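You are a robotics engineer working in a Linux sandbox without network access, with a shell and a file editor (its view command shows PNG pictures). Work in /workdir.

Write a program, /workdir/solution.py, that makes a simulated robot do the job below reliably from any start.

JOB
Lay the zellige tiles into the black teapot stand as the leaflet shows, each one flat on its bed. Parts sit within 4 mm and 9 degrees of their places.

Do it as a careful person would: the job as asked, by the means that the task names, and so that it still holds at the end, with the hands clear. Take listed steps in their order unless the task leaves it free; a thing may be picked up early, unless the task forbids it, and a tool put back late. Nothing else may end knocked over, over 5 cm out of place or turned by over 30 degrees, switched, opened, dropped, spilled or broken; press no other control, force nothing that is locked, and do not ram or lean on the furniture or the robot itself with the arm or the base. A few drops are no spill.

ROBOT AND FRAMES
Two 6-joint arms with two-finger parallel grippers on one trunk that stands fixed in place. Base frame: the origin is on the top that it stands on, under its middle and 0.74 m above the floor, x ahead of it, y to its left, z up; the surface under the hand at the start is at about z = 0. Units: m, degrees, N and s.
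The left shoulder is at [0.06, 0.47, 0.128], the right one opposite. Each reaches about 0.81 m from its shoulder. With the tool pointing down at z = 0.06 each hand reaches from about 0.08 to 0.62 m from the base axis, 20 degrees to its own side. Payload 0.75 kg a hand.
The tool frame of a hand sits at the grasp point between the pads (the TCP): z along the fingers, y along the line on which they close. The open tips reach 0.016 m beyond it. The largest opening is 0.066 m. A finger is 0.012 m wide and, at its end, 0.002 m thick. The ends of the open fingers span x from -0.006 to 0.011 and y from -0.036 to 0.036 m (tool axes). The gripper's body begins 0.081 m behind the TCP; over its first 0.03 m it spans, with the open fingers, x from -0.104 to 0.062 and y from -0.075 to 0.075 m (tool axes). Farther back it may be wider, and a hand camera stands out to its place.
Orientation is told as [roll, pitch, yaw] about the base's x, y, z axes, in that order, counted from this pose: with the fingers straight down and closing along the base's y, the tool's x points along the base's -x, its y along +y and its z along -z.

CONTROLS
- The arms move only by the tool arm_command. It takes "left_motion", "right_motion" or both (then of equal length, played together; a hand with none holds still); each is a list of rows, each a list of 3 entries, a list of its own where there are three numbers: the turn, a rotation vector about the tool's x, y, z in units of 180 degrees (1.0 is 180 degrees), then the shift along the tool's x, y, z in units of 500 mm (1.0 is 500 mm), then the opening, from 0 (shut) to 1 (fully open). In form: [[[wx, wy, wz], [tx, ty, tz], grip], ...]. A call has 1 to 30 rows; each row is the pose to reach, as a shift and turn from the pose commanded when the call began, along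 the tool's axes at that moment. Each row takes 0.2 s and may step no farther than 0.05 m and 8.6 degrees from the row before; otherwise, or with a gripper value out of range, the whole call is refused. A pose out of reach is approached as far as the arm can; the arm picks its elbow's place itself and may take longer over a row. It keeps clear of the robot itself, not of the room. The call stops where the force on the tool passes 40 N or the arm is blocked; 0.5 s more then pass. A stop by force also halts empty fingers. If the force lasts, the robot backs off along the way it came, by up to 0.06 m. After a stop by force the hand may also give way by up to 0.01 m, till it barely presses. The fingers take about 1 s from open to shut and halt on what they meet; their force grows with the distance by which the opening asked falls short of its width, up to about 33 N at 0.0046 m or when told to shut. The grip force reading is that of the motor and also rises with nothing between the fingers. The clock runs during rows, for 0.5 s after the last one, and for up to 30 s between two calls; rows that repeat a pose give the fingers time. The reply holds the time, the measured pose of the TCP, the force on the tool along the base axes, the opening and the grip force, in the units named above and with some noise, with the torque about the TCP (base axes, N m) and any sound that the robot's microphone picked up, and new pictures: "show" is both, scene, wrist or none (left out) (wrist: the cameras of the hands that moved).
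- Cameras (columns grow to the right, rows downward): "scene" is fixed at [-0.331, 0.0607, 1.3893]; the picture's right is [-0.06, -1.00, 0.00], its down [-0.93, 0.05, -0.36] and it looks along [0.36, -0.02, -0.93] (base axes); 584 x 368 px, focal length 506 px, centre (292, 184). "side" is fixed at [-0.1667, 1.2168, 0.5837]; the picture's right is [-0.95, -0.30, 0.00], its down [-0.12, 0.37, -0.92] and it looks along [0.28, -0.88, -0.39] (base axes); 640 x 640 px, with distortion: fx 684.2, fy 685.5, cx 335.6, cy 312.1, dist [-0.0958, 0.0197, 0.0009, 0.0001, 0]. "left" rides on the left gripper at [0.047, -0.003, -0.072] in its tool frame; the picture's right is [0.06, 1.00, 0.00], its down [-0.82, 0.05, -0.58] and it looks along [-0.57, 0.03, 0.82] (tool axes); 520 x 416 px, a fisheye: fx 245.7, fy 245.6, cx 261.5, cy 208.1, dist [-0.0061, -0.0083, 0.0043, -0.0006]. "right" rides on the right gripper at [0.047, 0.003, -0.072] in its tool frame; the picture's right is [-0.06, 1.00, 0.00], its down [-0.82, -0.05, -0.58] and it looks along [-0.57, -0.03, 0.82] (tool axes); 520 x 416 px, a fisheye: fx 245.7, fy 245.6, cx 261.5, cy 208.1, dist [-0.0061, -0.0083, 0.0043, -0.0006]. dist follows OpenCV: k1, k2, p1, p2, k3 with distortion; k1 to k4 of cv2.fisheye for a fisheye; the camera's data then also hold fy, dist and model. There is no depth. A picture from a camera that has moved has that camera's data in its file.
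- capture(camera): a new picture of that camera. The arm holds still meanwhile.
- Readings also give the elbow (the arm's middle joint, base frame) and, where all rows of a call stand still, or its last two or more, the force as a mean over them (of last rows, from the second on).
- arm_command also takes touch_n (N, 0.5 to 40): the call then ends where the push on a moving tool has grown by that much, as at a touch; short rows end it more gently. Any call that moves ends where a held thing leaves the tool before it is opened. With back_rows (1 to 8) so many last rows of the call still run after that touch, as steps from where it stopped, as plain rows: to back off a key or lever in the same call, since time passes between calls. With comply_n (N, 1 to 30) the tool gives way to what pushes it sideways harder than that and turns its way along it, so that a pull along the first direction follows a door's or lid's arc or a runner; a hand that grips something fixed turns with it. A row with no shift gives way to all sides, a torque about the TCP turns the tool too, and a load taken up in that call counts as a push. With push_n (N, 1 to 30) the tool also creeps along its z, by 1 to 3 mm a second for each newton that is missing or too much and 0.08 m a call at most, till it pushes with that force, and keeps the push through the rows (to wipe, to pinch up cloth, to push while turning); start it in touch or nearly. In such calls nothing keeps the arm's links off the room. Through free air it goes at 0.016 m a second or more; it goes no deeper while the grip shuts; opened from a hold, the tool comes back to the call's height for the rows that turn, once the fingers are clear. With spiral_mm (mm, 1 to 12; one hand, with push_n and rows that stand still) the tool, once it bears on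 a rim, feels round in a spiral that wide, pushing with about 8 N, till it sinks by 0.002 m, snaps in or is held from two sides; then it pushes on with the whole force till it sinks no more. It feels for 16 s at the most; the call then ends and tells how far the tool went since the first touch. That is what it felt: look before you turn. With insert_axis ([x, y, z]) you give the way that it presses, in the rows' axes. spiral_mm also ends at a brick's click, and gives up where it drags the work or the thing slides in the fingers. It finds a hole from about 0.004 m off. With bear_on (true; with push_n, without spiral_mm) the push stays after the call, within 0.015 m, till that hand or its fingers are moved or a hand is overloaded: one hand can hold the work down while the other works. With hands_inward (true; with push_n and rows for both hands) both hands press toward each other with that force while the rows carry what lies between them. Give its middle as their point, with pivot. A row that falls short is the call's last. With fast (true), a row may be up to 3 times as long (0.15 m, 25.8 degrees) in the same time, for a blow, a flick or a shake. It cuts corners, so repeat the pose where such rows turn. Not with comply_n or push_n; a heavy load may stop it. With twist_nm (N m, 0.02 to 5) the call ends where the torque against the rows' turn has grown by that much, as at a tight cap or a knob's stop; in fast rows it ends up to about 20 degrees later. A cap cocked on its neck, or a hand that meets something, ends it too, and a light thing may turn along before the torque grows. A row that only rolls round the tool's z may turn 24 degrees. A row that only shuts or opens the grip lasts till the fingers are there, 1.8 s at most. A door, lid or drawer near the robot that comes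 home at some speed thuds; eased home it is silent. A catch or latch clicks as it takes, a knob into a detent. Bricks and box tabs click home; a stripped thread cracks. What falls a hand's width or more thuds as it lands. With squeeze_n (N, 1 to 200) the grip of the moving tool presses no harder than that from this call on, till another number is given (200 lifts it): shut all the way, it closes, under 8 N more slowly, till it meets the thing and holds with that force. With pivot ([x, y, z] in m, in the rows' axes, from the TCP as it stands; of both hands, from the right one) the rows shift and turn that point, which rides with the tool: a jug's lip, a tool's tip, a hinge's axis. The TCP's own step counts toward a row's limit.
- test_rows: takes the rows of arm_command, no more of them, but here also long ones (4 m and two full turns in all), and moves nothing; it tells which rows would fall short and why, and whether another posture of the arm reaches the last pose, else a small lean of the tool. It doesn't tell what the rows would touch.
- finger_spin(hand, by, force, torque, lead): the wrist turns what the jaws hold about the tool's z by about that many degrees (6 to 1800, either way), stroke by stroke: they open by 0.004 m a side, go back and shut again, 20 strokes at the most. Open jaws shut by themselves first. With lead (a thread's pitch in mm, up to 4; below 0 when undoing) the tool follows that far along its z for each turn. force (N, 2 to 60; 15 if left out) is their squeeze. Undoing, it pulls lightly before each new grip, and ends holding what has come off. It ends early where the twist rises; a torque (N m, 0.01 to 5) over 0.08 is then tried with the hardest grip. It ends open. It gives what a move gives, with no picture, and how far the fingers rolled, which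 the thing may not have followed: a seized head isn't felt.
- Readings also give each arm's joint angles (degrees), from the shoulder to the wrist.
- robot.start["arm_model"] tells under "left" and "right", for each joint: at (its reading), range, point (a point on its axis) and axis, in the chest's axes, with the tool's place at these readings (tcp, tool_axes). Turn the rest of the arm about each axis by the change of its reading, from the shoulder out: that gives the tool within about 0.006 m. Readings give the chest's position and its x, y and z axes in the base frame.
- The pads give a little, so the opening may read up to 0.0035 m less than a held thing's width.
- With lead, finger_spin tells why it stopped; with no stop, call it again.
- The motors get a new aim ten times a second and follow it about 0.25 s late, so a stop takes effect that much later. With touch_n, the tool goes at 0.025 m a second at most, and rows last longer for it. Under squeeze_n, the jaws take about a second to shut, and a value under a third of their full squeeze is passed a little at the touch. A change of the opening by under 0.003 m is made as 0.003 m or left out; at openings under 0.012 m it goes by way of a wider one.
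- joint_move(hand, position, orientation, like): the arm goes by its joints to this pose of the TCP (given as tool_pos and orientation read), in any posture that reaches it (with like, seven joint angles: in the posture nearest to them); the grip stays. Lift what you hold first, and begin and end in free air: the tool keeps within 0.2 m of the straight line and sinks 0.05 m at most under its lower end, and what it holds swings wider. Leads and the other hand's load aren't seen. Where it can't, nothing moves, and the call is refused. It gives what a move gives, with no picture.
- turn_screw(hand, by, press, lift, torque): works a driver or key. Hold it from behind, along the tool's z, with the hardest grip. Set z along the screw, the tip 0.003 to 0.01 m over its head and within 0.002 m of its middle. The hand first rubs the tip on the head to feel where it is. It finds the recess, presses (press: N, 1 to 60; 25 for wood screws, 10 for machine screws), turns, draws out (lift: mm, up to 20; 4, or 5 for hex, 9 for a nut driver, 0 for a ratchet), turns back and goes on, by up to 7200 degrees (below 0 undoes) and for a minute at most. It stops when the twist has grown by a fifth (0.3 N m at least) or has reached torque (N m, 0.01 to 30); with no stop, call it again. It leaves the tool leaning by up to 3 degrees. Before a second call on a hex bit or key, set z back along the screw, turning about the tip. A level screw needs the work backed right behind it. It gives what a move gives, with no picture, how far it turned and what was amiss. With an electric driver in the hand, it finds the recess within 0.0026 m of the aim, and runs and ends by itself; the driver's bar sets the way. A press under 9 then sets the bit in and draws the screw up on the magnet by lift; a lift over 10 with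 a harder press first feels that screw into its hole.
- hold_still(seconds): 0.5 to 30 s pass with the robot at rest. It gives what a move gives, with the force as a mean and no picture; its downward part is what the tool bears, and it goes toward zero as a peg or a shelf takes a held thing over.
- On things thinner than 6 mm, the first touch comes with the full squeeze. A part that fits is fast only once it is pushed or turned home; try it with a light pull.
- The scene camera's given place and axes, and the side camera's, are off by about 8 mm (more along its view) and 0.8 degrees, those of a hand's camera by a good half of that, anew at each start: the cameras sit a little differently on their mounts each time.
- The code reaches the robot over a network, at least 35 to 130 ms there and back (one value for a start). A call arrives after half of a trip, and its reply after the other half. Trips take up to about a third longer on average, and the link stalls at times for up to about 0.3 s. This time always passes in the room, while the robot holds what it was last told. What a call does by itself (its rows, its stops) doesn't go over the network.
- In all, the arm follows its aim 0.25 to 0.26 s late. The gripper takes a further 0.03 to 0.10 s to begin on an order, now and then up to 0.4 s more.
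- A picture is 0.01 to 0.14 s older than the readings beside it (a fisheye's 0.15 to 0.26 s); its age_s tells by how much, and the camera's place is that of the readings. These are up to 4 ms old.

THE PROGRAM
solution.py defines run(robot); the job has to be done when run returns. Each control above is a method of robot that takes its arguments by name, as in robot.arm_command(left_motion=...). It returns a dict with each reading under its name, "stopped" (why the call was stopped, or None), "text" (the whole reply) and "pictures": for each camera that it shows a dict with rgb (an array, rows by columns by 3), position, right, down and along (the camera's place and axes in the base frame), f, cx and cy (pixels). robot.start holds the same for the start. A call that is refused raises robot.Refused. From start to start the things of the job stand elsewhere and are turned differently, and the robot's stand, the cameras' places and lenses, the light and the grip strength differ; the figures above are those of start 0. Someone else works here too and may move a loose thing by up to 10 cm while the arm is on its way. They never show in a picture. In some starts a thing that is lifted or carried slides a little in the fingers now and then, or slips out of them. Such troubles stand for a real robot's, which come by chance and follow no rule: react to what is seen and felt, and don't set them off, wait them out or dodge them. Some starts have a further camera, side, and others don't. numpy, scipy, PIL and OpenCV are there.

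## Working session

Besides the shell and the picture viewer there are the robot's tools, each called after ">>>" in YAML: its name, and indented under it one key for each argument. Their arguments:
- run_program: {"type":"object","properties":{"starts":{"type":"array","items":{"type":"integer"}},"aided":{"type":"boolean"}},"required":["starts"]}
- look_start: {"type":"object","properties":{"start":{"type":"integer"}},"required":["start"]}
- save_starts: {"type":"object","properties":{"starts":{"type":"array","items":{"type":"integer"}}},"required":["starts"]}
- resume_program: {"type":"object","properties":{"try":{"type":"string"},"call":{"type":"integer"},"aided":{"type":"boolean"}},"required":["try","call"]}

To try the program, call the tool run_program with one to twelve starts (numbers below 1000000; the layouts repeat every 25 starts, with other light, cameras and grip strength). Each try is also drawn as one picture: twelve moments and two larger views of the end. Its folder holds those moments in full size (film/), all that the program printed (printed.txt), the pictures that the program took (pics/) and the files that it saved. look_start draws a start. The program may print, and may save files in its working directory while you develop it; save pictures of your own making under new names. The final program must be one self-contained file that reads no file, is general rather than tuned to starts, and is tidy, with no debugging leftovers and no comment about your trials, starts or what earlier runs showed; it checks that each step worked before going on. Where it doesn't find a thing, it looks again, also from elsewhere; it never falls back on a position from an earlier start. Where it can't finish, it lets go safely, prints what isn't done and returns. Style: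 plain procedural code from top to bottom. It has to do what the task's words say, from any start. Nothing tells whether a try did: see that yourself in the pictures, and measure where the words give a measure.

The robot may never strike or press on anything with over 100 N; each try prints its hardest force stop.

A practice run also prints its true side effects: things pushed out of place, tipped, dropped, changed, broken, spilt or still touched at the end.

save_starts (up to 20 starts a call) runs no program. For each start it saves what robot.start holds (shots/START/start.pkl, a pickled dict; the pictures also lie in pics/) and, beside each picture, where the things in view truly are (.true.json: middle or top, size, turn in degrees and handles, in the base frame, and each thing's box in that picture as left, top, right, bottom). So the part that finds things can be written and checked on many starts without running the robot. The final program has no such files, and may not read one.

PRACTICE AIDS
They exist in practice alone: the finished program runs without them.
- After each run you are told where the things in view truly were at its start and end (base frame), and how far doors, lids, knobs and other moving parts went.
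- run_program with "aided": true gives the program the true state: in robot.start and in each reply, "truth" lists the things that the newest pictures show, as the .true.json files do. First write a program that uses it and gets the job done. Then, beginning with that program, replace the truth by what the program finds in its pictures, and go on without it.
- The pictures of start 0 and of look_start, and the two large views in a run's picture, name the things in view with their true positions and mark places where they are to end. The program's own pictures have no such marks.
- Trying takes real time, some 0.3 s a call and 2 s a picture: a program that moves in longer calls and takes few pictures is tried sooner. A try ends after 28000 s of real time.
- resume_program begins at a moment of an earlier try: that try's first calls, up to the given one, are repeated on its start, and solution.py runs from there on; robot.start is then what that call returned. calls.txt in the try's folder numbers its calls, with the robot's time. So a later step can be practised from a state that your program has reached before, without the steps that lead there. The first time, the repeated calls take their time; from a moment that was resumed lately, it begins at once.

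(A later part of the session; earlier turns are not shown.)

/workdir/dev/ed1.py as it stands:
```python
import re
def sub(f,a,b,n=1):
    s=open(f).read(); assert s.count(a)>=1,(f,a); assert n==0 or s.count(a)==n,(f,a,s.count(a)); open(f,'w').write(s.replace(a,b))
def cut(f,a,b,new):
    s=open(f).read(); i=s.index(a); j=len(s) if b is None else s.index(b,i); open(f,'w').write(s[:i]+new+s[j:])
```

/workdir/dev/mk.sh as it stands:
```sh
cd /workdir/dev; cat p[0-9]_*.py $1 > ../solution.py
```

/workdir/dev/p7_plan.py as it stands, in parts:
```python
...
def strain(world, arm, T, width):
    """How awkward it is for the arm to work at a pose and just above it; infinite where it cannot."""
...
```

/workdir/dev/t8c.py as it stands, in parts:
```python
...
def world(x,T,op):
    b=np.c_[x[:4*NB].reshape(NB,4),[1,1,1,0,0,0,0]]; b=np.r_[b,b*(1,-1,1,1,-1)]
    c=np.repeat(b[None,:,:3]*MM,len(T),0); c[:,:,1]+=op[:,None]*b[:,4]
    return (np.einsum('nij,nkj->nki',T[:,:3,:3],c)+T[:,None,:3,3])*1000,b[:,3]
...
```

```bash
cd /workdir/dev; cat p8_xfetch.py; cat p9_run.py; cat p8_check.py
```

```text
# ---------------------------------------------------------------- setting a fallen tile right

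SEARCH_Z = 0.09


def stray_grips(kind):
    """Each way to pinch a tile: the point between the pads and the line on which they close, in its frame, and the width.

    With each go its cost, and how far the pads may be askew to the faces that they take.
    """
    grips = []
    for grip, depth in itertools.product(GRIPS[kind] + END_GRIPS[kind], np.linspace(3, 13, 5) * MM):
        yaw, width, along, _ = grip
        terms = (3, 0) if grip in END_GRIPS[kind] else (0, 15 * DEG)
        for shift in (-6.5 * MM, 0, 6.5 * MM) if grip in PETAL_GRIPS else (0,):
            grips.append((at_height(polar(along + shift, yaw), -depth), (-np.sin(yaw), np.cos(yaw), 0), width, *terms))
    for x, y, side in itertools.product(np.arange(-3, 4) * 6 * MM, np.arange(-3, 4) * 5 * MM, (1, -1)):
        if cv2.pointPolygonTest(np.float32(OUTLINE[kind]), (x, y), True) > 3 * MM:
            grips.append(((x, y, -THICK / 2), (0, 0, side), THICK, 3 * (abs(x) > 12 * MM) + 12 * (kind != "star"), 15 * DEG))
    return grips


def room_map(world, centre):
    """Tells how far points near a centre are from the table and the known things."""
    ground = relief(world, centre)
    rooms = distance_transform_edt(np.arange(60) * MM > ground.heights.T[..., None] + 0.5 * MM, MM)
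    return lambda points: map_coordinates(rooms, (points - (*ground.corner, 0)).T / MM, order=1, mode="nearest")


def righting_cost(kind, in_tile):
    """How much work is left once a tile that is held like this has been set down."""
    cost = np.interp(slant_of(in_tile) / DEG, (20, 55, 90, 110, 145, 170), (0, 4, 16, 28, 28, 50))
    if slant_of(in_tile) > 95 * DEG and kind != "star":
        # It will be set on edge, where it only stands if it is on a long side.
        cost += 20 * abs(in_tile[0, 2]) / np.hypot(*in_tile[:2, 2] + 1e-9)
    return cost


def plan_fetch(world, stray):
    """The grip that keeps the fingers clear of all else and lets the hand set the tile down most nearly flat."""
    room_at, options = room_map(world, stray.pose[:3, 3]), []
    for point, line, width, grip_cost, most_skew in stray_grips(stray.kind):
        line, off_centre = stray.pose[:3, :3] @ line, np.linalg.norm(np.add(point, (0, 0, THICK / 2)))
        yaw, lean = np.arctan2(-line[0], line[1]), np.arcsin(np.clip(line[2], -1, 1))
        for pitch, skew in itertools.product(np.arange(-42, 37, 6) * DEG, {0, np.clip(lean, -most_skew, most_skew)}):
            if abs(lean - skew) > 50 * DEG:
                continue
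            goal, square = (pointing_down(*apply(stray.pose, point), yaw, pitch, angle) @ frame((0, 0, 2 * MM))
                            for angle in (lean - skew, lean))
            in_tile = inv(stray.pose) @ square
            cost = grip_cost + 250 * off_centre + righting_cost(stray.kind, in_tile)
            cost += 2 * abs(pitch) + 4 * abs(lean) + 6 * abs(skew)
            for margin, extra in ((FINGER_ROOM, 0), (4.5 * MM, 2.5)):
                opening = min(width + 2 * margin, FULL_OPENING)
                room = room_at(apply(goal, np.concatenate([finger_points(w) for w in np.linspace(width, opening, 3)]))).min()
                if room > 1.5 * MM:
                    total = cost + extra + 16 * max(0, 1 - room / (5 * MM))
                    options.append(SimpleNamespace(cost=total, goal=goal, in_tile=in_tile, width=width, opening=opening))
    best = None
    for option, arm in itertools.product(sorted(options, key=lambda option: option.cost), world.arms):
        if best is None or option.cost < best.cost:
            cost = option.cost + strain(world, arm, option.goal, option.width)
            if cost < (best.cost if best else np.inf):
                best = SimpleNamespace(**{**vars(option), "cost": cost, "arm": arm})
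    return best


def plan_pluck(world, stray, place, along):
    """A pinch on the outer end of a diamond that leans in its slot, so far along it and with the fingertips down on the rim."""
    x, y, z = apply(inv(place) @ stray.pose, surface(stray.kind, 2 * MM)[0]).T
    across = y[(np.abs(x - along) < 6 * MM) & (z > RIM_Z - TOP_Z)]
    if not len(across):
        return None
    pinches = [pointing_down(along, (across.min() + across.max()) / 2, RIM_Z - TOP_Z, yaw) for yaw in (0, np.pi)]
    width = np.ptp(across)
    arm, pinch = min(itertools.product(world.arms, pinches), key=lambda option: strain(world, option[0], place @ option[1], width))
    return SimpleNamespace(arm=arm, goal=place @ pinch, in_tile=pinch, width=width - 2 * MM, opening=width + 12 * MM)


def fetch(world, kind, job):
    """Takes a fallen tile, however it lies, and sets it down in the open."""
    arm, goal = job.arm, job.goal
    call_up(world, arm, SEARCH_Z)
    world.task, arm.grip = (arm, goal), job.opening / FULL_OPENING
    before = goal @ frame((0, 0, -22 * MM))
    travel(world, arm, shifted(before, z=max(CRUISE_Z - tips_of(before)[2], 18 * MM)))
    if not can_reach(arm, [before, goal]):
        raise Setback(f"the {arm.name} hand cannot get at the {kind} tile")
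    settle(arm, before, 2.5 * MM, 2.5 * MM)
    settle(arm, goal @ frame((0, 0, -9 * MM)), 1.8 * MM, 2 * MM, 6)
    settle(arm, goal, 1.5 * MM, 1 * MM, 6)
    set_opening(arm, 0)
    if abs(arm.opening - job.width) > 7 * MM:
        raise Setback(f"the fingers did not close on the {kind} tile")
    arm.load = SimpleNamespace(kind=kind, width=arm.opening + 1.5 * MM, pose=inv(job.in_tile))
    rise(arm, max(CRUISE_Z, tips_of(goal)[2] + 30 * MM))
    put_down(world, arm)


def reach_over(world, kind, pose, ahead=(0, 0)):
    """Brings the shut fingers of a hand to just above a tile's middle, or ahead of it; gives the arm and where they touch."""
    spot = apply(pose, (0, 0, 0 if tilt_of(pose) < 65 * DEG else -THICK / 2))[:2] + ahead
    points = apply(pose, surface(kind, 2 * MM)[0])
    height = points[np.linalg.norm(points[:, :2] - spot, axis=1) < 4 * MM, 2].max()
    touches = [pointing_down(*spot, height + 5 * MM * abs(np.sin(pitch)), yaw_of(pose) + k * np.pi / 2, pitch, lean)
               for k in range(4) for pitch, lean in TILTS]
    options = [(strain(world, arm, T, 0) + 8 * slant_of(T), arm, T) for arm in world.arms for T in touches]
    options.sort(key=lambda option: option[0])
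    world.failed.append(options[0][1:])
    for _, arm, touch in (option for option in options[:15] if option[0] < np.inf):
        call_up(world, arm, SEARCH_Z)
        set_opening(arm, 0)
        with contextlib.suppress(NoWay):
            travel(world, arm, shifted(touch, z=HOVER))
            if can_reach(arm, [shifted(touch, z=20 * MM), shifted(touch, z=-3 * MM)]):
                settle(arm, shifted(touch, z=points[:, 2].max() - height + 3 * MM), 1.2 * MM, 2 * MM)
                return arm, touch
    raise Setback(f"the {kind} tile lies where no hand can get at it")


def press_home(world, kind, pose, end):
    """Presses on a tile that has not sunk into its slot and draws it to a place, down to the height of the others."""
    arm, touch = reach_over(world, kind, pose)
    way = np.r_[end, TOP_Z] - tips_of(touch)
    for share in (0, 0, 0.5, 1, 1):
        nudge(arm, shifted(touch, *(share * way - (0, 0, 2.5 * MM))))
    rise(arm)


def drag_clear(world, kind, pose):
    """Presses lightly on a tile that no grip gets at and draws it into the open; lengthwise, so that it does not tip over."""
    spot = pose[:2, 3]
    drums = np.array([(*world.stand[:2, 3], STAND_RADIUS)] + [(*tile.pose[:2, 3], 20 * MM) for tile in world.loose]
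                     + [(x, y, half_width + 30 * MM) for x, y, _, half_width in FIXTURES[:, :4]]
                     + [(*apply(world.leaflet, (0, y, 0))[:2], 30 * MM) for y in np.linspace(-0.5, 0.5, 15) * LEAFLET_WIDTH])
    step = max(polar(40 * MM, yaw_of(pose) + np.arange(0, 2 * np.pi - 0.01, min(SYMMETRY[kind], np.pi))),
               key=lambda step: np.min(np.linalg.norm(spot + step - drums[:, :2], axis=1) - drums[:, 2]))
    world.handled_at[kind] = spot + step / 2
    arm, _ = reach_over(world, kind, pose, step / 10)
    start = forward(arm, arm.aim)
    play(arm, [inverse(arm, shifted(start, *share * step)) for share in np.clip(np.arange(-6, 18) / 16, 0, 1)], push_n=2)
    rise(arm)
    jump(arm, arm.aim)


def failures_near(world, spot):
    return sum(np.linalg.norm(tips_of(pose)[:2] - spot) < 20 * MM for _, pose in world.failed)


def is_time_to_drag(world, spot):
    return failures_near(world, spot) % 8 == 7


def look_round(world, kind, spot):
    """Pictures of a place from above and from four sides, or fewer if the missing tile turns up flat on the table."""
    arm, views = nearest_arm(world, spot), []
    call_up(world, arm, SEARCH_Z)
    goals = [safely(world, arm, pointing_down(*spot, 0.16, bearing_of(arm, spot) + turn * DEG)) for turn in (0, -100)]
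    goals += [facing(world, arm, spot, SEARCH_Z, turn * DEG) for turn in (-135, -45, 45, 135)]
    for view in views_from(world, arm, goals):
        for tile in note_tiles(world, view):
            # A tile that the fingers keep missing only seems to lie flat.
            if tile.kind == kind and failures_near(world, tile.pose[:2, 3]) >= 2:
                forget(world, tile)
        if unaccounted(world, kind) <= 0:
            break
        fit = fit_stand(view, list(world.laid.values()), world.stand, [3 * MM] * 3 + [0.7 * DEG] * 3, (6, 4, 2.5, 1.5))
        if fit.share > 0.45 and fit.count > 150:
            view.pose = world.stand @ inv(fit.pose) @ view.pose
        views.append(view)
    return views


def set_right(world, views, stray):
    """Counts a tile as laid, presses it home, fetches it or drags it out of a tight spot, according to how it lies."""
    kind, pose, spot = stray.kind, stray.pose, stray.pose[:2, 3]
    slot = min(free_slots(world, kind), key=lambda slot: gap(world.stand @ slot_pose(slot), pose))
    place = world.stand @ slot_pose(slot)
    error = inv(place) @ pose
    off = np.linalg.norm(apply(error, (0, 0, -THICK / 2)) + (0, 0, THICK / 2))
    in_slot = off < 12 * MM and tilt_of(error) < 100 * DEG and abs(wrap(yaw_of(error), SYMMETRY[kind])) < 20 * DEG
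    leans = tilt_of(error) > (8.5 if kind == "white" else 15) * DEG
    by_edges = error_in_slot(world, views, kind, slot, lenient=True) if in_slot and not leans else None
    pose = pose if by_edges is None else place @ by_edges
    if is_seated(kind, inv(place) @ pose):
        world.laid[slot] = (kind, slot_pose(slot))
        return
    world.handled_at[kind] = spot
    world.doubtful = world.doubtful or gap(pose, world.stand) < STAND_RADIUS + 40 * MM
    job, failures = plan_fetch(world, stray), failures_near(world, spot)
    if job is None and in_slot and leans and kind == "white":
        job = plan_pluck(world, stray, place, (15, 18, 12)[failures % 3] * MM)
    if in_slot and (job is None or kind == "white" and not leans and failures < 2):
        press_home(world, kind, pose, place[:2, 3] + polar(min(failures, 3) * MM, 2.4 * failures))
    elif job and (in_slot or not is_time_to_drag(world, spot)):
        fetch(world, kind, job)
    else:
        drag_clear(world, kind, pose)


def rescue(world, kind, spot, follow=True):
    """Looks for a missing tile round a place and deals with it; tells whether it was found."""
    views = look_round(world, kind, spot)
    if unaccounted(world, kind) <= 0 or not views:
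        return unaccounted(world, kind) <= 0
    on_stand = [from_stand(view, world.stand) for view in views]
    seated = [slot for slot in free_slots(world, kind) if is_seated(kind, error_in_slot(world, on_stand, kind, slot))]
    if seated:
        world.laid.update({slot: (kind, slot_pose(slot)) for slot in seated})
        world.handled_at[kind] = spot
        return True
    evidences = [weigh(world, view, kind, spot, 0.22, MM) for view in views]
    strays = [fit_stray(world, evidences, kind, place) for place in itertools.islice(suspects(world, evidences, spot, 0.12), 3)]
    stray = max(strays, key=lambda stray: max(stray.score, 0) * stray.share * may_lie_at(world, stray.pose[:3, 3]))
    if stray.score < 3e-4 or stray.share < (0.05 if stray.score > 6e-4 else 0.3) or not may_lie_at(world, stray.pose[:3, 3]):
        return False
    if follow and np.linalg.norm(stray.pose[:2, 3] - spot) > 45 * MM:
        return rescue(world, kind, stray.pose[:2, 3], False)
    set_right(world, on_stand, stray)
    return True


def search(world, kind):
    """Looks for a missing tile round the place where it was last handled, then all over the table."""
    if kind in world.handled_at and rescue(world, kind, world.handled_at.pop(kind)):
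        return
    views = survey(world)
    if unaccounted(world, kind) > 0 and views:
        places = suspects(world, [weigh(world, view, kind, (0.25, 0), 0.8, 2 * MM) for view in views], (0.25, 0), 0.7)
        if not any(rescue(world, kind, place[:2]) for place in itertools.islice(places, 3)):
            print(f"A {kind} tile cannot be found for now.")
            world.elusive.add(kind)


# ---------------------------------------------------------------- the job

# How long the robot goes on trying without laying a further tile, in seconds, and how many steps it takes at most.
PATIENCE, MOST_STEPS = 2000, 400


def recover(world, arm):
    """After a setback: lifts the hand, finds the stand anew if the hand was near it, and sets down what it holds."""
    spot = tips_of(tool_pose(arm))[:2]
    play(arm, [arm.aim] * 2)
    if arm.load and arm.opening < 5 * MM:
        world.handled_at[arm.load.kind], arm.load = spot, None
    if not arm.load:
        set_opening(arm, max(arm.opening + 8 * MM, 20 * MM))
    with contextlib.suppress(Setback):
        rise(arm, 0.08)
    jump(arm, joints_for(arm, safely(world, arm, pointing_down(*spot, 0.1, yaw_of(tool_pose(arm) @ DOWN)))))
    if np.linalg.norm(spot - world.stand[:2, 3]) < STAND_RADIUS + 40 * MM:
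        world.doubtful = True
        stand_views(world, arm, 1)
    if arm.load:
        put_down(world, arm)


def advance(world, kind):
    """Brings one tile of the kind to its slot or nearer to it."""
    job = plan(world, kind)
    tile = job.tile if job else next((tile for tile in world.loose if tile.kind == kind), None)
    if tile is None:
        world.elusive.discard(kind)
    elif job is None or is_time_to_drag(world, tile.pose[:2, 3]):
        forget(world, tile)
        drag_clear(world, kind, tile.pose)
    elif take(world, job):
        (lay if job.direct else put_down)(world, job.arm)


def next_step(world):
    """Accounts for every tile first, then checks the mosaic if it is in doubt, and only then lays on."""
    missing = [kind for kind in missing_kinds(world) if kind not in world.elusive]
    if not world.ready:
        set_up(world)
    elif world.troubled:
        for arm in world.arms:
            if arm.load or gap(tool_pose(arm), resting_pose(arm)) > 30 * MM:
                recover(world, arm)
        world.troubled = False
    elif missing:
        search(world, missing[-1])
    elif world.doubtful:
        inspect(world)
    else:
        advance(world, next(kind for kind in SLOTS if free_slots(world, kind)))


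def leave(world, arm):
    """Lowers a tile that the hand still holds on to whatever lies below, lets go, and takes the hand away."""
    if arm.load:
        corners, ground = apply(tool_pose(arm) @ arm.load.pose, corners_of(arm.load.kind)), relief(world, tips_of(tool_pose(arm)))
        with contextlib.suppress(Setback):
            nudge(arm, shifted(tool_pose(arm), z=np.max(ground.heights[map_cells(ground, corners)]) - corners[:, 2].min()))
        let_go(arm, RELEASE_ROOM)
    if world.ready:
        send_to_rest(world, arm)


def run(robot):
    world = SimpleNamespace(
        robot=robot,
        arms=[make_arm(robot, name) for name in SHOULDERS],
        laid={},          # kind and pose of the seated tiles, by slot
        loose=[],         # the tiles known to lie flat on the table
        task=None,        # the arm at work and the pose that it is after
        failed=[],        # the tasks that went wrong
        handled_at={},    # where each kind was last handled
        elusive=set(),    # the kinds that were sought in vain
        ready=False,      # the stand and the arms' errors are known
        troubled=False,   # the hands have to recover from a setback
        doubtful=False)   # the mosaic has to be inspected
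    record, deadline = 0, PATIENCE
    for _ in range(MOST_STEPS):
        world.task = None
        try:
            next_step(world)
        except (Setback, robot.Refused) as setback:
            print(f"Setback: {setback}.")
            world.troubled = True
            if world.task:
                world.failed.append(world.task)
        left = {kind: len(free_slots(world, kind)) for kind in SLOTS if free_slots(world, kind)}
        time = max(arm.reply["time"] for arm in world.arms)
        if len(world.laid) > record:
            record, deadline = len(world.laid), time + PATIENCE
        if time > deadline or not (left or world.doubtful):
            break
    for arm in world.arms:
        with contextlib.suppress(Setback, robot.Refused):
            leave(world, arm)
    if left:
        print("Not done; tiles that are not laid:", ", ".join(f"{count} {kind}" for kind, count in left.items()))
    else:
        print("All tiles are laid, but the last check did not succeed." if world.doubtful else "All tiles are laid and seated.")


# ---------------------------------------------------------------- checking the mosaic

def see_stand(world, view, expected, slack):
    """The stand's pose in a picture, when it is within the slack of where it is expected."""
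    spread = [2 * slack, 2 * slack, 1.5 * MM, 0.7 * DEG, 0.7 * DEG, 2 * DEG]
    fit = fit_stand(view, list(world.laid.values()), expected, spread, np.geomspace(slack / (0.5 * MM), 1.5, 5))
    if fit.share < 0.42 or fit.count < 60:
        raise Setback("the stand is not where it was")
    return fit.pose


def from_stand(view, stand):
    """A copy of the view with its camera told in the stand's frame."""
    return SimpleNamespace(**{**vars(view), "pose": inv(stand) @ view.pose})


def error_in_slot(world, views, kind, slot, lenient=False):
    """A tile's pose in its slot's frame, by the edges that the rim and its neighbours leave in sight; None if none is there."""
    def edges_at(pose, eye):
        edges = tile_edges(kind, eye)
        return edges[in_sight(heights, apply(pose, edges[:, :3] + 0.7 * MM * edges[:, 6:9]) + (0, 0, 0.5 * MM), apply(pose, eye))]

    heights, trust = height_map([tile for other, tile in world.laid.items() if other != slot]), min(len(views), 3)
    spread = [2.5 * MM, 2.5 * MM, 0.7 * MM * trust, DEG * trust, DEG * trust, 4 * DEG]
    fit = fit_pose(views, edges_at, slot_pose(slot), spread, (5, 3.5, 2.5, 1.5))
    # A diamond that has rolled over in its slot still shows many of the right edges.
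    least_share = 0.5 if lenient else 0.7 if kind == "white" else 0.55
    return inv(slot_pose(slot)) @ fit.pose if fit.share > least_share and fit.count > 35 else None


def is_seated(kind, error):
    """Whether a tile with this pose in its slot's frame lies flat on the bed and in its place."""
    if error is None or error[2, 3] > 2.5 * MM or tilt_of(error) > 5 * DEG:
        return False
    return np.hypot(*error[:2, 3]) < 3.3 * MM and abs(wrap(yaw_of(error), SYMMETRY[kind])) < 8 * DEG


def look_at_stand(world, arm, turn):
    """A picture from above the stand, told in the stand's frame, or None; finds the stand anew if it has been moved."""
    middle, laid = world.stand[:2, 3], list(world.laid.values())
    goals = [safely(world, arm, pointing_down(*middle, z, bearing_of(arm, middle) + turn)) for z in (0.13, 0.25)]
    for view in views_from(world, arm, goals):
        if arm.load:
            view = covered_by_tile(view, arm.load.kind, tool_pose(arm) @ arm.load.pose)
        fit = fit_stand(view, laid, world.stand, [10 * MM] * 3 + [2 * DEG] * 3, (9, 6, 4, 2.5, 1.5))
        if fit.share < 0.55:
            rough = seek_stand(view, middle, (0.15, 0.15)) @ flat(0, 0, 0, yaw_of(world.stand))
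            anew = lock_on_stand(view, rough, laid)
            fit = anew if anew.count > 1.15 * fit.count else fit
        if fit.share > 0.45 and fit.count > 100:
            if gap(fit.pose, world.stand) > 5 * MM or abs(yaw_of(inv(world.stand) @ fit.pose)) > 3 * DEG:
                world.stand = level(fit.pose, 0)
            return from_stand(view, fit.pose)
    return None


def stand_views(world, arm, count):
    """So many pictures of the stand from different sides, or as many as can be had."""
    looks = (look_at_stand(world, arm, turn * DEG) for turn in (0, -110, 110, -55, 55))
    views = list(itertools.islice(filter(None, looks), count))
    if not views:
        raise Setback("the stand could not be found again")
    return views


def inspect(world):
    """Looks at the mosaic from three sides and strikes from the list of laid tiles those that are not seated."""
    arm = nearest_arm(world, world.stand[:2, 3])
    call_up(world, arm)
    views = stand_views(world, arm, 3)
    world.loose = [tile for tile in world.loose if free_slots(world, tile.kind)]
    for slot, (kind, _) in list(world.laid.items()):
        if not is_seated(kind, error_in_slot(world, views, kind, slot)):
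            del world.laid[slot]
            world.handled_at[kind] = (world.stand @ slot_pose(slot))[:2, 3]
    world.doubtful = False
```

```bash
cd /workdir/dev; python - <<'E'
from ed1 import *
sub('p8_xfetch.py',"""    arm, pinch = min(itertools.product(world.arms, pinches), key=lambda option: strain(world, option[0], place @ option[1], width))
""","""    options = [(strain(world, arm, place @ pinch, width), arm, pinch) for arm in world.arms for pinch in pinches]
    _, arm, pinch = min(options, key=lambda option: option[0])
""")
E
sh mk.sh; python lint.py 130; cat worst.py; cat chk.py; ls ../runs | tail -8; ls ../runs/050_* | head -30
```

```text
UNUSED run
1842 lines
import glob,re,sys,numpy as np
for d in sorted(sum((glob.glob('/workdir/runs/'+p) for p in sys.argv[1:]),[])):
    L=open(d+'/log.txt').read().split('\n')
    ins=[l for l in L if l.startswith('INSPECTED')]
    out=[]
    for l in ins:
        e=np.array([[float(x) for x in m] for m in re.findall(r'\((\S+?),(\S+?),(\S+?)d,z(\d+),t(\d+)\)',l)])
        out.append(f'{l.split()[1]}: {np.hypot(e[:,0],e[:,1]).max():.1f}mm {np.abs(e[:,2]).max():.0f}d z{e[:,3].max():.0f} t{e[:,4].max():.0f}' if len(e) else l)
    print(d[14:],out,[re.sub(r'PRINT call |Setback: the ','',l)[:70] for l in L if l.startswith('PRINT') and 'All tiles are laid and' not in l],[l[:30] for l in L if l.startswith(('PRESS','FETCH'))])
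import numpy as np,sys
# one line a start: number, stand x y yaw, then kind x y yaw for each tile (mm, degrees); all true end heights were 25 mm
for line in open(sys.argv[1]):
    p=line.split()
    if not p: continue
    sx,sy,syaw=map(float,p[1:4]); worst=(0,0); used=set()
    for i in range(4,len(p),4):
        k=p[i]; x,y,yaw=map(float,p[i+1:i+4])
        slots={'s':[(0,0)],'p':[(47.3,22.5+45*j) for j in range(8)],'d':[(58.5,45*j) for j in range(8)]}[k]
        e,sl=min((np.hypot(x-sx-r*np.cos(np.radians(a+syaw)),y-sy-r*np.sin(np.radians(a+syaw))),(r,a)) for r,a in slots)
        per={'s':45,'p':360,'d':180}[k]; t=abs((yaw-syaw-sl[1]+per/2)%per-per/2)
        used.add(sl); worst=(max(worst[0],e),max(worst[1],t))
    print(p[0],len(used),'slots; worst %.1f mm %.1f deg'%worst)
049_start5
049_start9
050_start1
050_start21
050_start31
050_start34
050_start5
050_start9
../runs/050_start1:
calls.txt
film
film.png
log.txt
pics
pics.pkl
printed.txt
solution.py

../runs/050_start21:
calls.txt
film
film.png
log.txt
pics
pics.pkl
printed.txt
solution.py

../runs/050_start31:
calls.txt
film
film.png
log.txt
pics
pics.pkl
printed.txt
solution.py
```

```bash
cd /workdir; python dev/worst.py '050_*'; cat dev/p8_work.py
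```

```text
050_start1 ['10: 3.2mm 1d z25 t0', '11: 3.4mm 1d z25 t0', '11: 3.4mm 2d z25 t0', '12: 3.4mm 2d z25 t0', '13: 3.4mm 2d z25 t0', '13: 5.5mm 4d z25 t0', '13: 3.7mm 4d z25 t0', '16: 3.7mm 4d z25 t0', '17: 3.7mm 4d z25 t0'] ['79 right arm did not get there: stopped in row 6 (right hand): the hel', '417 Setback: injected.', '465 Setback: injected.', '499 fingers did not close on the white tile.', '555 Setback: injected.', '657 Setback: injected.', '763 Setback: injected.', '868 Setback: injected.', '907 fingers did not close on the white tile.', '1089 Setback: injected.', '1128 white tile is not where it was.', '1292 A white tile cannot be found for now.', '1321 white tile lies where no hand can get at it.', '1417 fingers did not close on the white tile.', '1480 Setback: injected.', '1514 fingers did not close on the white tile.'] ['FETCH None', "FETCH pluck ('left', array([18", 'FETCH right cost 9.9 w 51 open', 'FETCH right cost 16.6 w 20 ope', 'FETCH None', "FETCH pluck ('left', array([12", 'FETCH None', "FETCH pluck ('right', array([1", 'FETCH right cost 8.7 w 20 open', 'FETCH left cost 6.4 w 22 open ', 'PRESS drag white [ 652.4 -142.', 'FETCH right cost 8.6 w 20 open', 'FETCH left cost 28.0 w 16 open', 'FETCH None', "FETCH pluck ('left', array([15"]
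050_start21 ['10: 2.4mm 2d z25 t0', '9: 4.7mm 2d z25 t0', '9: 2.4mm 6d z25 t0', '11: 2.4mm 6d z25 t0', '13: 2.4mm 3d z25 t0', '13: 2.2mm 3d z25 t0', '14: 2.4mm 3d z25 t0', '16: 2.4mm 3d z25 t0', '17: 3.1mm 3d z25 t0'] ['382 green tile is not where it was.', '389 green tile is not where it was.', '465 Setback: injected.', '514 Setback: injected.', '546 fingers did not close on the white tile.', '713 Setback: injected.', '813 Setback: injected.', '863 Setback: injected.', '957 Setback: injected.', '1072 Setback: injected.', '1132 Setback: injected.'] ['FETCH None', "FETCH pluck ('left', array([18", 'FETCH None', "FETCH pluck ('left', array([18", 'FETCH left cost 9.3 w 22 open ', 'FETCH left cost 17.1 w 51 open', 'FETCH None', "FETCH pluck ('left', array([12", 'FETCH left cost 35.0 w 16 open', 'FETCH None', 'PRESS home [2.  2.1]', 'FETCH None', 'PRESS home [3.3 5.8]', 'FETCH None', 'PRESS home [-2.2  2.7]', 'FETCH None', 'PRESS home [2.6 2.5]', 'FETCH None', 'PRESS home [-0.7  7.7]']
050_start31 ['9: 3.5mm 4d z29 t39', '10: 3.5mm 2d z29 t38', '9: 5.5mm 7d z25 t0', '12: 3.3mm 7d z25 t0', '13: 3.1mm 3d z25 t0', '13: 3.9mm 3d z25 t0', '14: 3.9mm 3d z25 t0', '16: 3.9mm 3d z25 t0', '15: 3.9mm 3d z25 t0', '16: 3.0mm 3d z25 t0', '17: 3.0mm 3d z25 t0'] ['403 Setback: injected.', '422 white tile is not where it was.', '468 Setback: injected.', '557 white tile is not where it was.', '670 fingers did not close on the white tile.', '1050 Setback: injected.', '1128 Setback: injected.', '1231 Setback: injected.', '1332 Setback: injected.', '1382 Setback: injected.', '1384 left arm did not get there: out of reach.'] ['FETCH right cost 4.0 w 20 open', 'FETCH None', "FETCH pluck ('right', array([1", 'FETCH None', 'PRESS drag white [ 337.5 -108.', 'FETCH None', 'PRESS home [11.3  2.4]', 'FETCH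 None', 'PRESS home [ 7.7 -4.1]', 'FETCH None', 'PRESS home [3.  0.5]', 'FETCH None', 'PRESS home [ 1.4 -5.1]', 'FETCH None', 'PRESS home [3.3 3.6]', 'FETCH None', 'PRESS home [ 3.  -2.7]', 'FETCH None', 'PRESS home [0.7 0.4]', 'FETCH None', 'PRESS home [-1.7  3.9]', 'FETCH right cost 1.8 w 20 open', 'FETCH right cost 27.1 w 51 ope', 'FETCH right cost 1.5 w 20 open', 'FETCH None', 'PRESS home [-1.2  4.4]', 'FETCH None', 'PRESS home [-3.5 -1.9]', 'FETCH None', 'PRESS home [-2.5 -4.2]']
050_start34 ['8: 4.1mm 11d z25 t0', '8: 2.0mm 6d z25 t0', '8: 5.3mm 11d z25 t0', '10: 2.7mm 4d z25 t0', '11: 2.7mm 4d z25 t0', '12: 2.7mm 4d z25 t0', '13: 2.7mm 7d z25 t0', '14: 3.2mm 7d z25 t0', '15: 3.2mm 7d z25 t0', '14: 3.2mm 7d z25 t0', '15: 4.1mm 5d z25 t0', '16: 4.1mm 6d z25 t0', '17: 4.1mm 6d z25 t0'] ['428 Setback: injected.', '550 white tile is not where it was.', '637 Setback: injected.', '672 fingers did not close on the white tile.', '829 fingers did not close on the green tile.', '992 right arm did not get there: out of reach.', '1059 Setback: injected.', '1149 Setback: injected.', '1268 Setback: injected.', '1300 left arm did not get there: stopped in row 3 (left hand): the hel', '1498 Setback: injected.', '1562 fingers did not close on the white tile.', '1600 fingers did not close on the white tile.', '1720 Setback: injected.', '1752 fingers did not close on the white tile.', '1786 left arm did not get there: stopped in row 3 (left hand): the hel'] ['FETCH None', "FETCH pluck ('left', array([18", 'FETCH left cost 7.1 w 22 open ', 'FETCH left cost 29.0 w 16 open', 'FETCH None', "FETCH pluck ('left', array([18", 'FETCH None', 'PRESS home [-9.3  1.1]', 'FETCH None', 'PRESS home [-5.2 -5. ]', 'FETCH None', 'PRESS home [-2.4  2.1]', 'FETCH left cost 8.0 w 44 open ', 'FETCH left cost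 6.6 w 22 open ', 'FETCH None', 'PRESS home [-3.3  1.2]', 'FETCH None', "FETCH pluck ('left', array([12", 'FETCH right cost 14.4 w 20 ope', 'FETCH None', "FETCH pluck ('left', array([18", 'FETCH None', 'PRESS home [ 2.4 -5.8]', 'FETCH None', 'PRESS home [ 1.7 -5.8]', 'FETCH None', 'PRESS home [-5.8  2. ]', 'FETCH None', 'PRESS home [ 1.5 -5.8]', 'FETCH None', 'PRESS drag white [352.7  91.4 ', 'FETCH left cost 37.4 w 51 open', 'FETCH right cost 32.8 w 51 ope', 'FETCH left cost 0.7 w 20 open ', 'FETCH None', "FETCH pluck ('left', array([15", 'FETCH None', "FETCH pluck ('left', array([15", 'FETCH left cost 11.9 w 20 open', 'FETCH None', 'PRESS home [1.  4.3]']
050_start5 ['INSPECTED 0 ', '9: 2.8mm 2d z25 t0', '11: 2.8mm 2d z25 t0', '11: 2.8mm 2d z25 t0', '13: 3.7mm 2d z25 t0', '13: 3.7mm 2d z25 t0', '14: 3.7mm 2d z25 t0', '15: 3.7mm 2d z25 t0', '15: 4.2mm 4d z25 t0', '16: 3.7mm 4d z25 t0'] ['97 star tile is not where it was.', '136 stand is not where it was.', '169 left arm did not get there: stopped in row 8 (left hand): the held', '486 Setback: injected.', '590 Setback: injected.', '636 Setback: injected.', '743 Setback: injected.', '816 Setback: injected.', '950 Setback: injected.', '1073 Setback: injected.', '1108 left arm did not get there: stopped in row 10 (left hand): the he', '1139 fingers did not close on the white tile.', '1176 fingers did not close on the white tile.', '1364 Setback: injected.', '1396 fingers did not close on the white tile.'] ['FETCH left cost 31.6 w 16 open', 'FETCH left cost 48.1 w 16 open', 'FETCH left cost 30.3 w 16 open', 'FETCH left cost 15.5 w 51 open', 'FETCH left cost 17.9 w 51 open', 'FETCH left cost 43.8 w 51 open', 'FETCH left cost 31.5 w 20 open', 'FETCH right cost 43.1 w 16 ope', 'FETCH left cost 28.3 w 16 open', 'FETCH None', "FETCH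 pluck ('left', array([12", 'FETCH None', 'PRESS home [ -5.5 -10.5]', 'FETCH None', 'PRESS home [-7.7 -3.7]', 'FETCH None', 'PRESS home [-0.9 -3.9]', 'FETCH None', 'PRESS home [-5.1  2. ]', 'FETCH None', 'PRESS home [ 0.  -3.1]']
050_start9 ['9: 3.1mm 7d z25 t0', '11: 3.1mm 7d z25 t0', '11: 3.1mm 6d z25 t0', '11: 5.1mm 4d z25 t0', '11: 3.1mm 4d z25 t0', '13: 3.1mm 2d z25 t0', '13: 3.1mm 5d z25 t0', '14: 3.1mm 5d z25 t0', '16: 4.0mm 5d z25 t0', '17: 4.1mm 7d z25 t0'] ['79 star tile is not where it was.', '435 Setback: injected.', '524 Setback: injected.', '575 Setback: injected.', '577 right arm did not get there: out of reach.', '670 Setback: injected.', '837 Setback: injected.', '872 left arm did not get there: stopped in row 8 (left hand): the held', '967 Setback: injected.', '1321 Setback: injected.', '1358 fingers did not close on the white tile.', '1548 Setback: injected.', '1585 fingers did not close on the white tile.'] ['FETCH left cost 14.7 w 20 open', 'FETCH left cost 0.2 w 20 open ', 'FETCH None', "FETCH pluck ('left', array([12", 'FETCH left cost 6.4 w 22 open ', 'FETCH left cost 13.6 w 20 open', 'FETCH left cost 0.0 w 20 open ', 'FETCH None', 'PRESS drag white [333.6 145.7 ', 'FETCH None', 'PRESS drag white [334.1 147.4 ', 'FETCH None', 'PRESS drag white [334.9 147.1 ', 'FETCH None', 'PRESS drag white [334.8 146.1 ', 'FETCH left cost 46.5 w 16 open', 'PRESS drag white [334.4 146.9 ', 'FETCH None', 'PRESS drag white [332.2 146.3 ', 'FETCH None', 'PRESS drag white [334.2 145.4 ', 'FETCH left cost 47.4 w 16 open', 'FETCH None', 'PRESS home [ 1.7 -3.6]', 'FETCH None', "FETCH pluck ('left', array([18", 'FETCH None', 'PRESS home [-6.9  1.1]', 'FETCH None', 'PRESS home [-3.2 -1.3]', 'FETCH None', 'PRESS home [-1.2  4.2]', 'FETCH None', 'PRESS home [-6.6  1.8]', 'FETCH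 None', "FETCH pluck ('left', array([12", 'FETCH None', 'PRESS home [1.9 0.4]', 'FETCH None', 'PRESS home [6.8 4.2]', 'FETCH None', 'PRESS home [0.6 7. ]']


# ---------------------------------------------------------------- taking and laying a tile

def is_holding(arm, width):
    return -4 * MM < arm.opening - width < 3.5 * MM


def close_on(job, goal):
    """Lowers the open fingers round the tile, shuts them and lifts it."""
    arm = job.arm
    settle(arm, shifted(goal, z=job.depth + 4 * MM), 2.5 * MM, 4.5 * MM)
    settle(arm, goal, 1.8 * MM, 0.7 * MM, 8)
    set_opening(arm, 0)
    if not is_holding(arm, job.width):
        raise Setback(f"the fingers did not close on the {job.tile.kind} tile")
    # The pads centre and square the tile, but leave the errors along them.
    error = twist_of(frame(-FINGERTIPS) @ inv(tool_pose(arm)) @ goal @ frame(FINGERTIPS)) * (1, 0, 1, 0, 1, 0)
    held = frame(FINGERTIPS) @ frame(error[:3], error[3:]) @ frame(-FINGERTIPS) @ inv(job.upright)
    arm.load = SimpleNamespace(kind=job.tile.kind, width=job.width, gripped=held, pose=held)
    rise(arm, max(CRUISE_Z, tips_of(goal)[2] + 25 * MM))


def take(world, job):
    """Takes a tile from the table; tells whether it lay as expected."""
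    arm, kind = job.arm, job.tile.kind
    call_up(world, arm)
    goal = job.tile.pose @ job.in_tile
    world.task, world.handled_at[kind] = (arm, goal), job.tile.pose[:2, 3]
    arm.grip = min((job.width + 2 * FINGER_ROOM) / FULL_OPENING, 1)
    foreseen = crowding(world, job.tile, goal, job.width)
    travel(world, arm, shifted(goal, z=HOVER))
    forget(world, job.tile)
    found = note_tiles(world, look(arm))
    tile = next((tile for tile in found if tile.kind == kind and gap(tile.pose, job.tile.pose) < 15 * MM), None)
    if tile is None:
        raise Setback(f"the {kind} tile is not where it was")
    turn = wrap(yaw_of(tile.pose) - yaw_of(job.tile.pose), SYMMETRY[kind])
    pose = flat(*tile.pose[:3, 3], yaw_of(job.tile.pose) + turn)
    goal = pose @ job.in_tile
    if abs(turn) > 12 * DEG or crowding(world, tile, goal, job.width) > foreseen + DETOUR:
        return False
    leeway = [shifted(goal, *polar(2.5 * MM, k * np.pi / 2), -4 * MM) for k in range(4)]
    if not can_reach(arm, [shifted(goal, z=20 * MM), goal, *leeway]):
        world.failed.append(world.task)
        return False
    forget(world, tile)
    settle(arm, shifted(goal, z=job.depth + 8 * MM), 2.5 * MM, 3 * MM)
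    fit = fit_lying(look(arm), kind, pose, 2.5 * MM, 0.7 * MM)
    if fit.share < 0.45:
        raise Setback(f"the {kind} tile could not be made out")
    close_on(job, level(fit.pose, fit.pose[2, 3]) @ job.in_tile)
    return True


def see_held(view, arm):
    """Brings the tile's pose in the hand up to date, for it may have slid down."""
    load, tool = arm.load, tool_pose(arm)
    if not is_holding(arm, load.width):
        raise Setback(f"the {load.kind} tile left the fingers")
    options = []
    for sink in np.arange(-2, 5) * 1.5 * MM:
        start = shifted(tool @ load.gripped, z=-sink)
        fit = fit_tile(view, load.kind, start, [2 * MM, 2 * MM, 0.8 * MM, 0.7 * DEG, 0.7 * DEG, 2 * DEG], (5, 3.5, 2.5, 1.5))
        along = (fit.pose[:3, 3] - start[:3, 3]) @ tool[:3, 0]
        options.append((fit.count * np.exp(-(along / (3 * MM)) ** 2) * (0.78 if sink else 1), fit))
    fit = max(options, key=lambda option: option[0])[1]
    if fit.share < 0.4:
        raise Setback(f"the {load.kind} tile sits badly in the fingers")
    load.pose = inv(tool) @ fit.pose


def let_go(arm, margin):
    """Opens the fingers and draws them back; a slanted hand far enough to be out from under the tile before it rises."""
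    set_opening(arm, arm.load.width + 2 * margin)
    arm.load = None
    nudge(arm, tool_pose(arm) @ frame((0, 0, -12 * MM - 30 * MM * np.sin(slant_of(tool_pose(arm))))))
    rise(arm)


def put_down(world, arm):
    """Sets the held tile down on a free part of the table, as near to flat as the hand can."""
    load = arm.load
    steepest = np.clip(slant_of(inv(load.pose)) - 15 * DEG, 38 * DEG, 50 * DEG)
    for limit in np.repeat(np.arange(steepest, 0, -5 * DEG), 2):
        goal = best_stopover(world, arm, release_pose(load, limit))
        if goal is not None:
            world.task = (arm, goal)
            travel(world, arm, shifted(goal, z=HOVER + 6 * MM))
            if can_reach(arm, [shifted(goal, z=20 * MM), shifted(goal, z=-3 * MM)]):
                break
            world.failed.append(world.task)
    else:
        raise Setback(f"there is no room to put the {load.kind} tile down")
    # A tile that has to tip over by itself is let go only once it surely touches the table.
    tilt = tilt_of(goal @ load.pose)
    settle(arm, shifted(goal, z=10 * MM), 6 * MM, 3 * MM, 4)
    settle(arm, shifted(goal, z=-5 * MM if tilt > 20 * DEG else 0.5 * MM), 6 * MM, 1.2 * MM, 4)
    world.handled_at[load.kind] = tips_of(goal)[:2]
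    if tilt < 5 * DEG:
        world.loose.append(SimpleNamespace(kind=load.kind, pose=level(tool_pose(arm) @ load.pose, THICK), seen_from=1))
    let_go(arm, RELEASE_ROOM)


def lay(world, arm):
    """Lowers the held tile over the rim, slides it in between its neighbours, and lets it down on the bed."""
    def goal(bottom, outward=0.0, aside=0.0):
        return stand @ slot_pose(slot, outward, bottom) @ flat(0, aside, 0, turn) @ inv(load.pose)

    def look_again(slack):
        view = look(arm)
        see_held(view, arm)
        return see_stand(world, covered_by_tile(view, load.kind, tool_pose(arm) @ load.pose), stand, slack)

    load, stand = arm.load, world.stand
    cost, slot, turn = best_slot(world, arm, load.kind, inv(load.pose), load.width)
    if cost == np.inf:
        return put_down(world, arm)
    entry = {"star": 0, "white": 8 * MM}.get(load.kind, 5 * MM)
    world.task = (arm, goal(BED_Z))
    travel(world, arm, goal(48 * MM, entry))
    stand = look_again(6 * MM)
    settle(arm, goal(39 * MM, entry), 2 * MM, 2.5 * MM)
    settle(arm, goal(29.7 * MM, entry), 2 * MM, 1.5 * MM, 8)
    stand = look_again(2.5 * MM)
    settle(arm, goal(29.3 * MM), 1.2 * MM, 1.5 * MM, 6)
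    for outward, aside in np.array([(0, 0), (-1.2, 0), (-0.6, 1.2), (-0.6, -1.2), (1.2, 0)]) * MM:
        stand = look_again(2 * MM)
        settle(arm, goal(28.7 * MM, outward, aside), 0.7 * MM, 1.5 * MM, 8)
        if load.kind == "white":
            # The diamond falls the last bit, since the inner finger has to stay above the petals.
            lowest_tip = min(apply(inv(stand) @ goal(0), [TIP_FRONT, TIP_REAR])[:, 2])
            stops = [(max(TOP_Z + 1.2 * MM - lowest_tip, BED_Z + 0.7 * MM), 0.9 * MM)]
        else:
            stops = [(22.5 * MM, 2 * MM), (BED_Z + 0.7 * MM, 0.9 * MM)]
        if all(settle(arm, goal(bottom, outward, aside), 1.5 * MM, up, 3)[2] > -2.7 * MM for bottom, up in stops):
            settle(arm, goal(stops[-1][0], outward, aside), 1.7 * MM, 2.5 * MM, 4)
            break
        settle(arm, goal(29.3 * MM), 2 * MM, 1.5 * MM, 4)
    else:
        raise Setback(f"the {load.kind} tile does not go down into its slot")
    world.handled_at[load.kind] = (stand @ slot_pose(slot))[:2, 3]
    let_go(arm, 6 * MM if load.kind == "star" else 3 * MM)
    arm.grip = 1.0
    view = look(arm)
    stand = see_stand(world, covered_by_tile(view, load.kind, stand @ slot_pose(slot)), stand, 3 * MM)
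    if not is_seated(load.kind, error_in_slot(world, [from_stand(view, stand)], load.kind, slot)):
        raise Setback(f"the {load.kind} tile does not seem to be seated")
    world.laid[slot] = (load.kind, slot_pose(slot))
    world.doubtful = not any(free_slots(world, kind) for kind in SLOTS)
```

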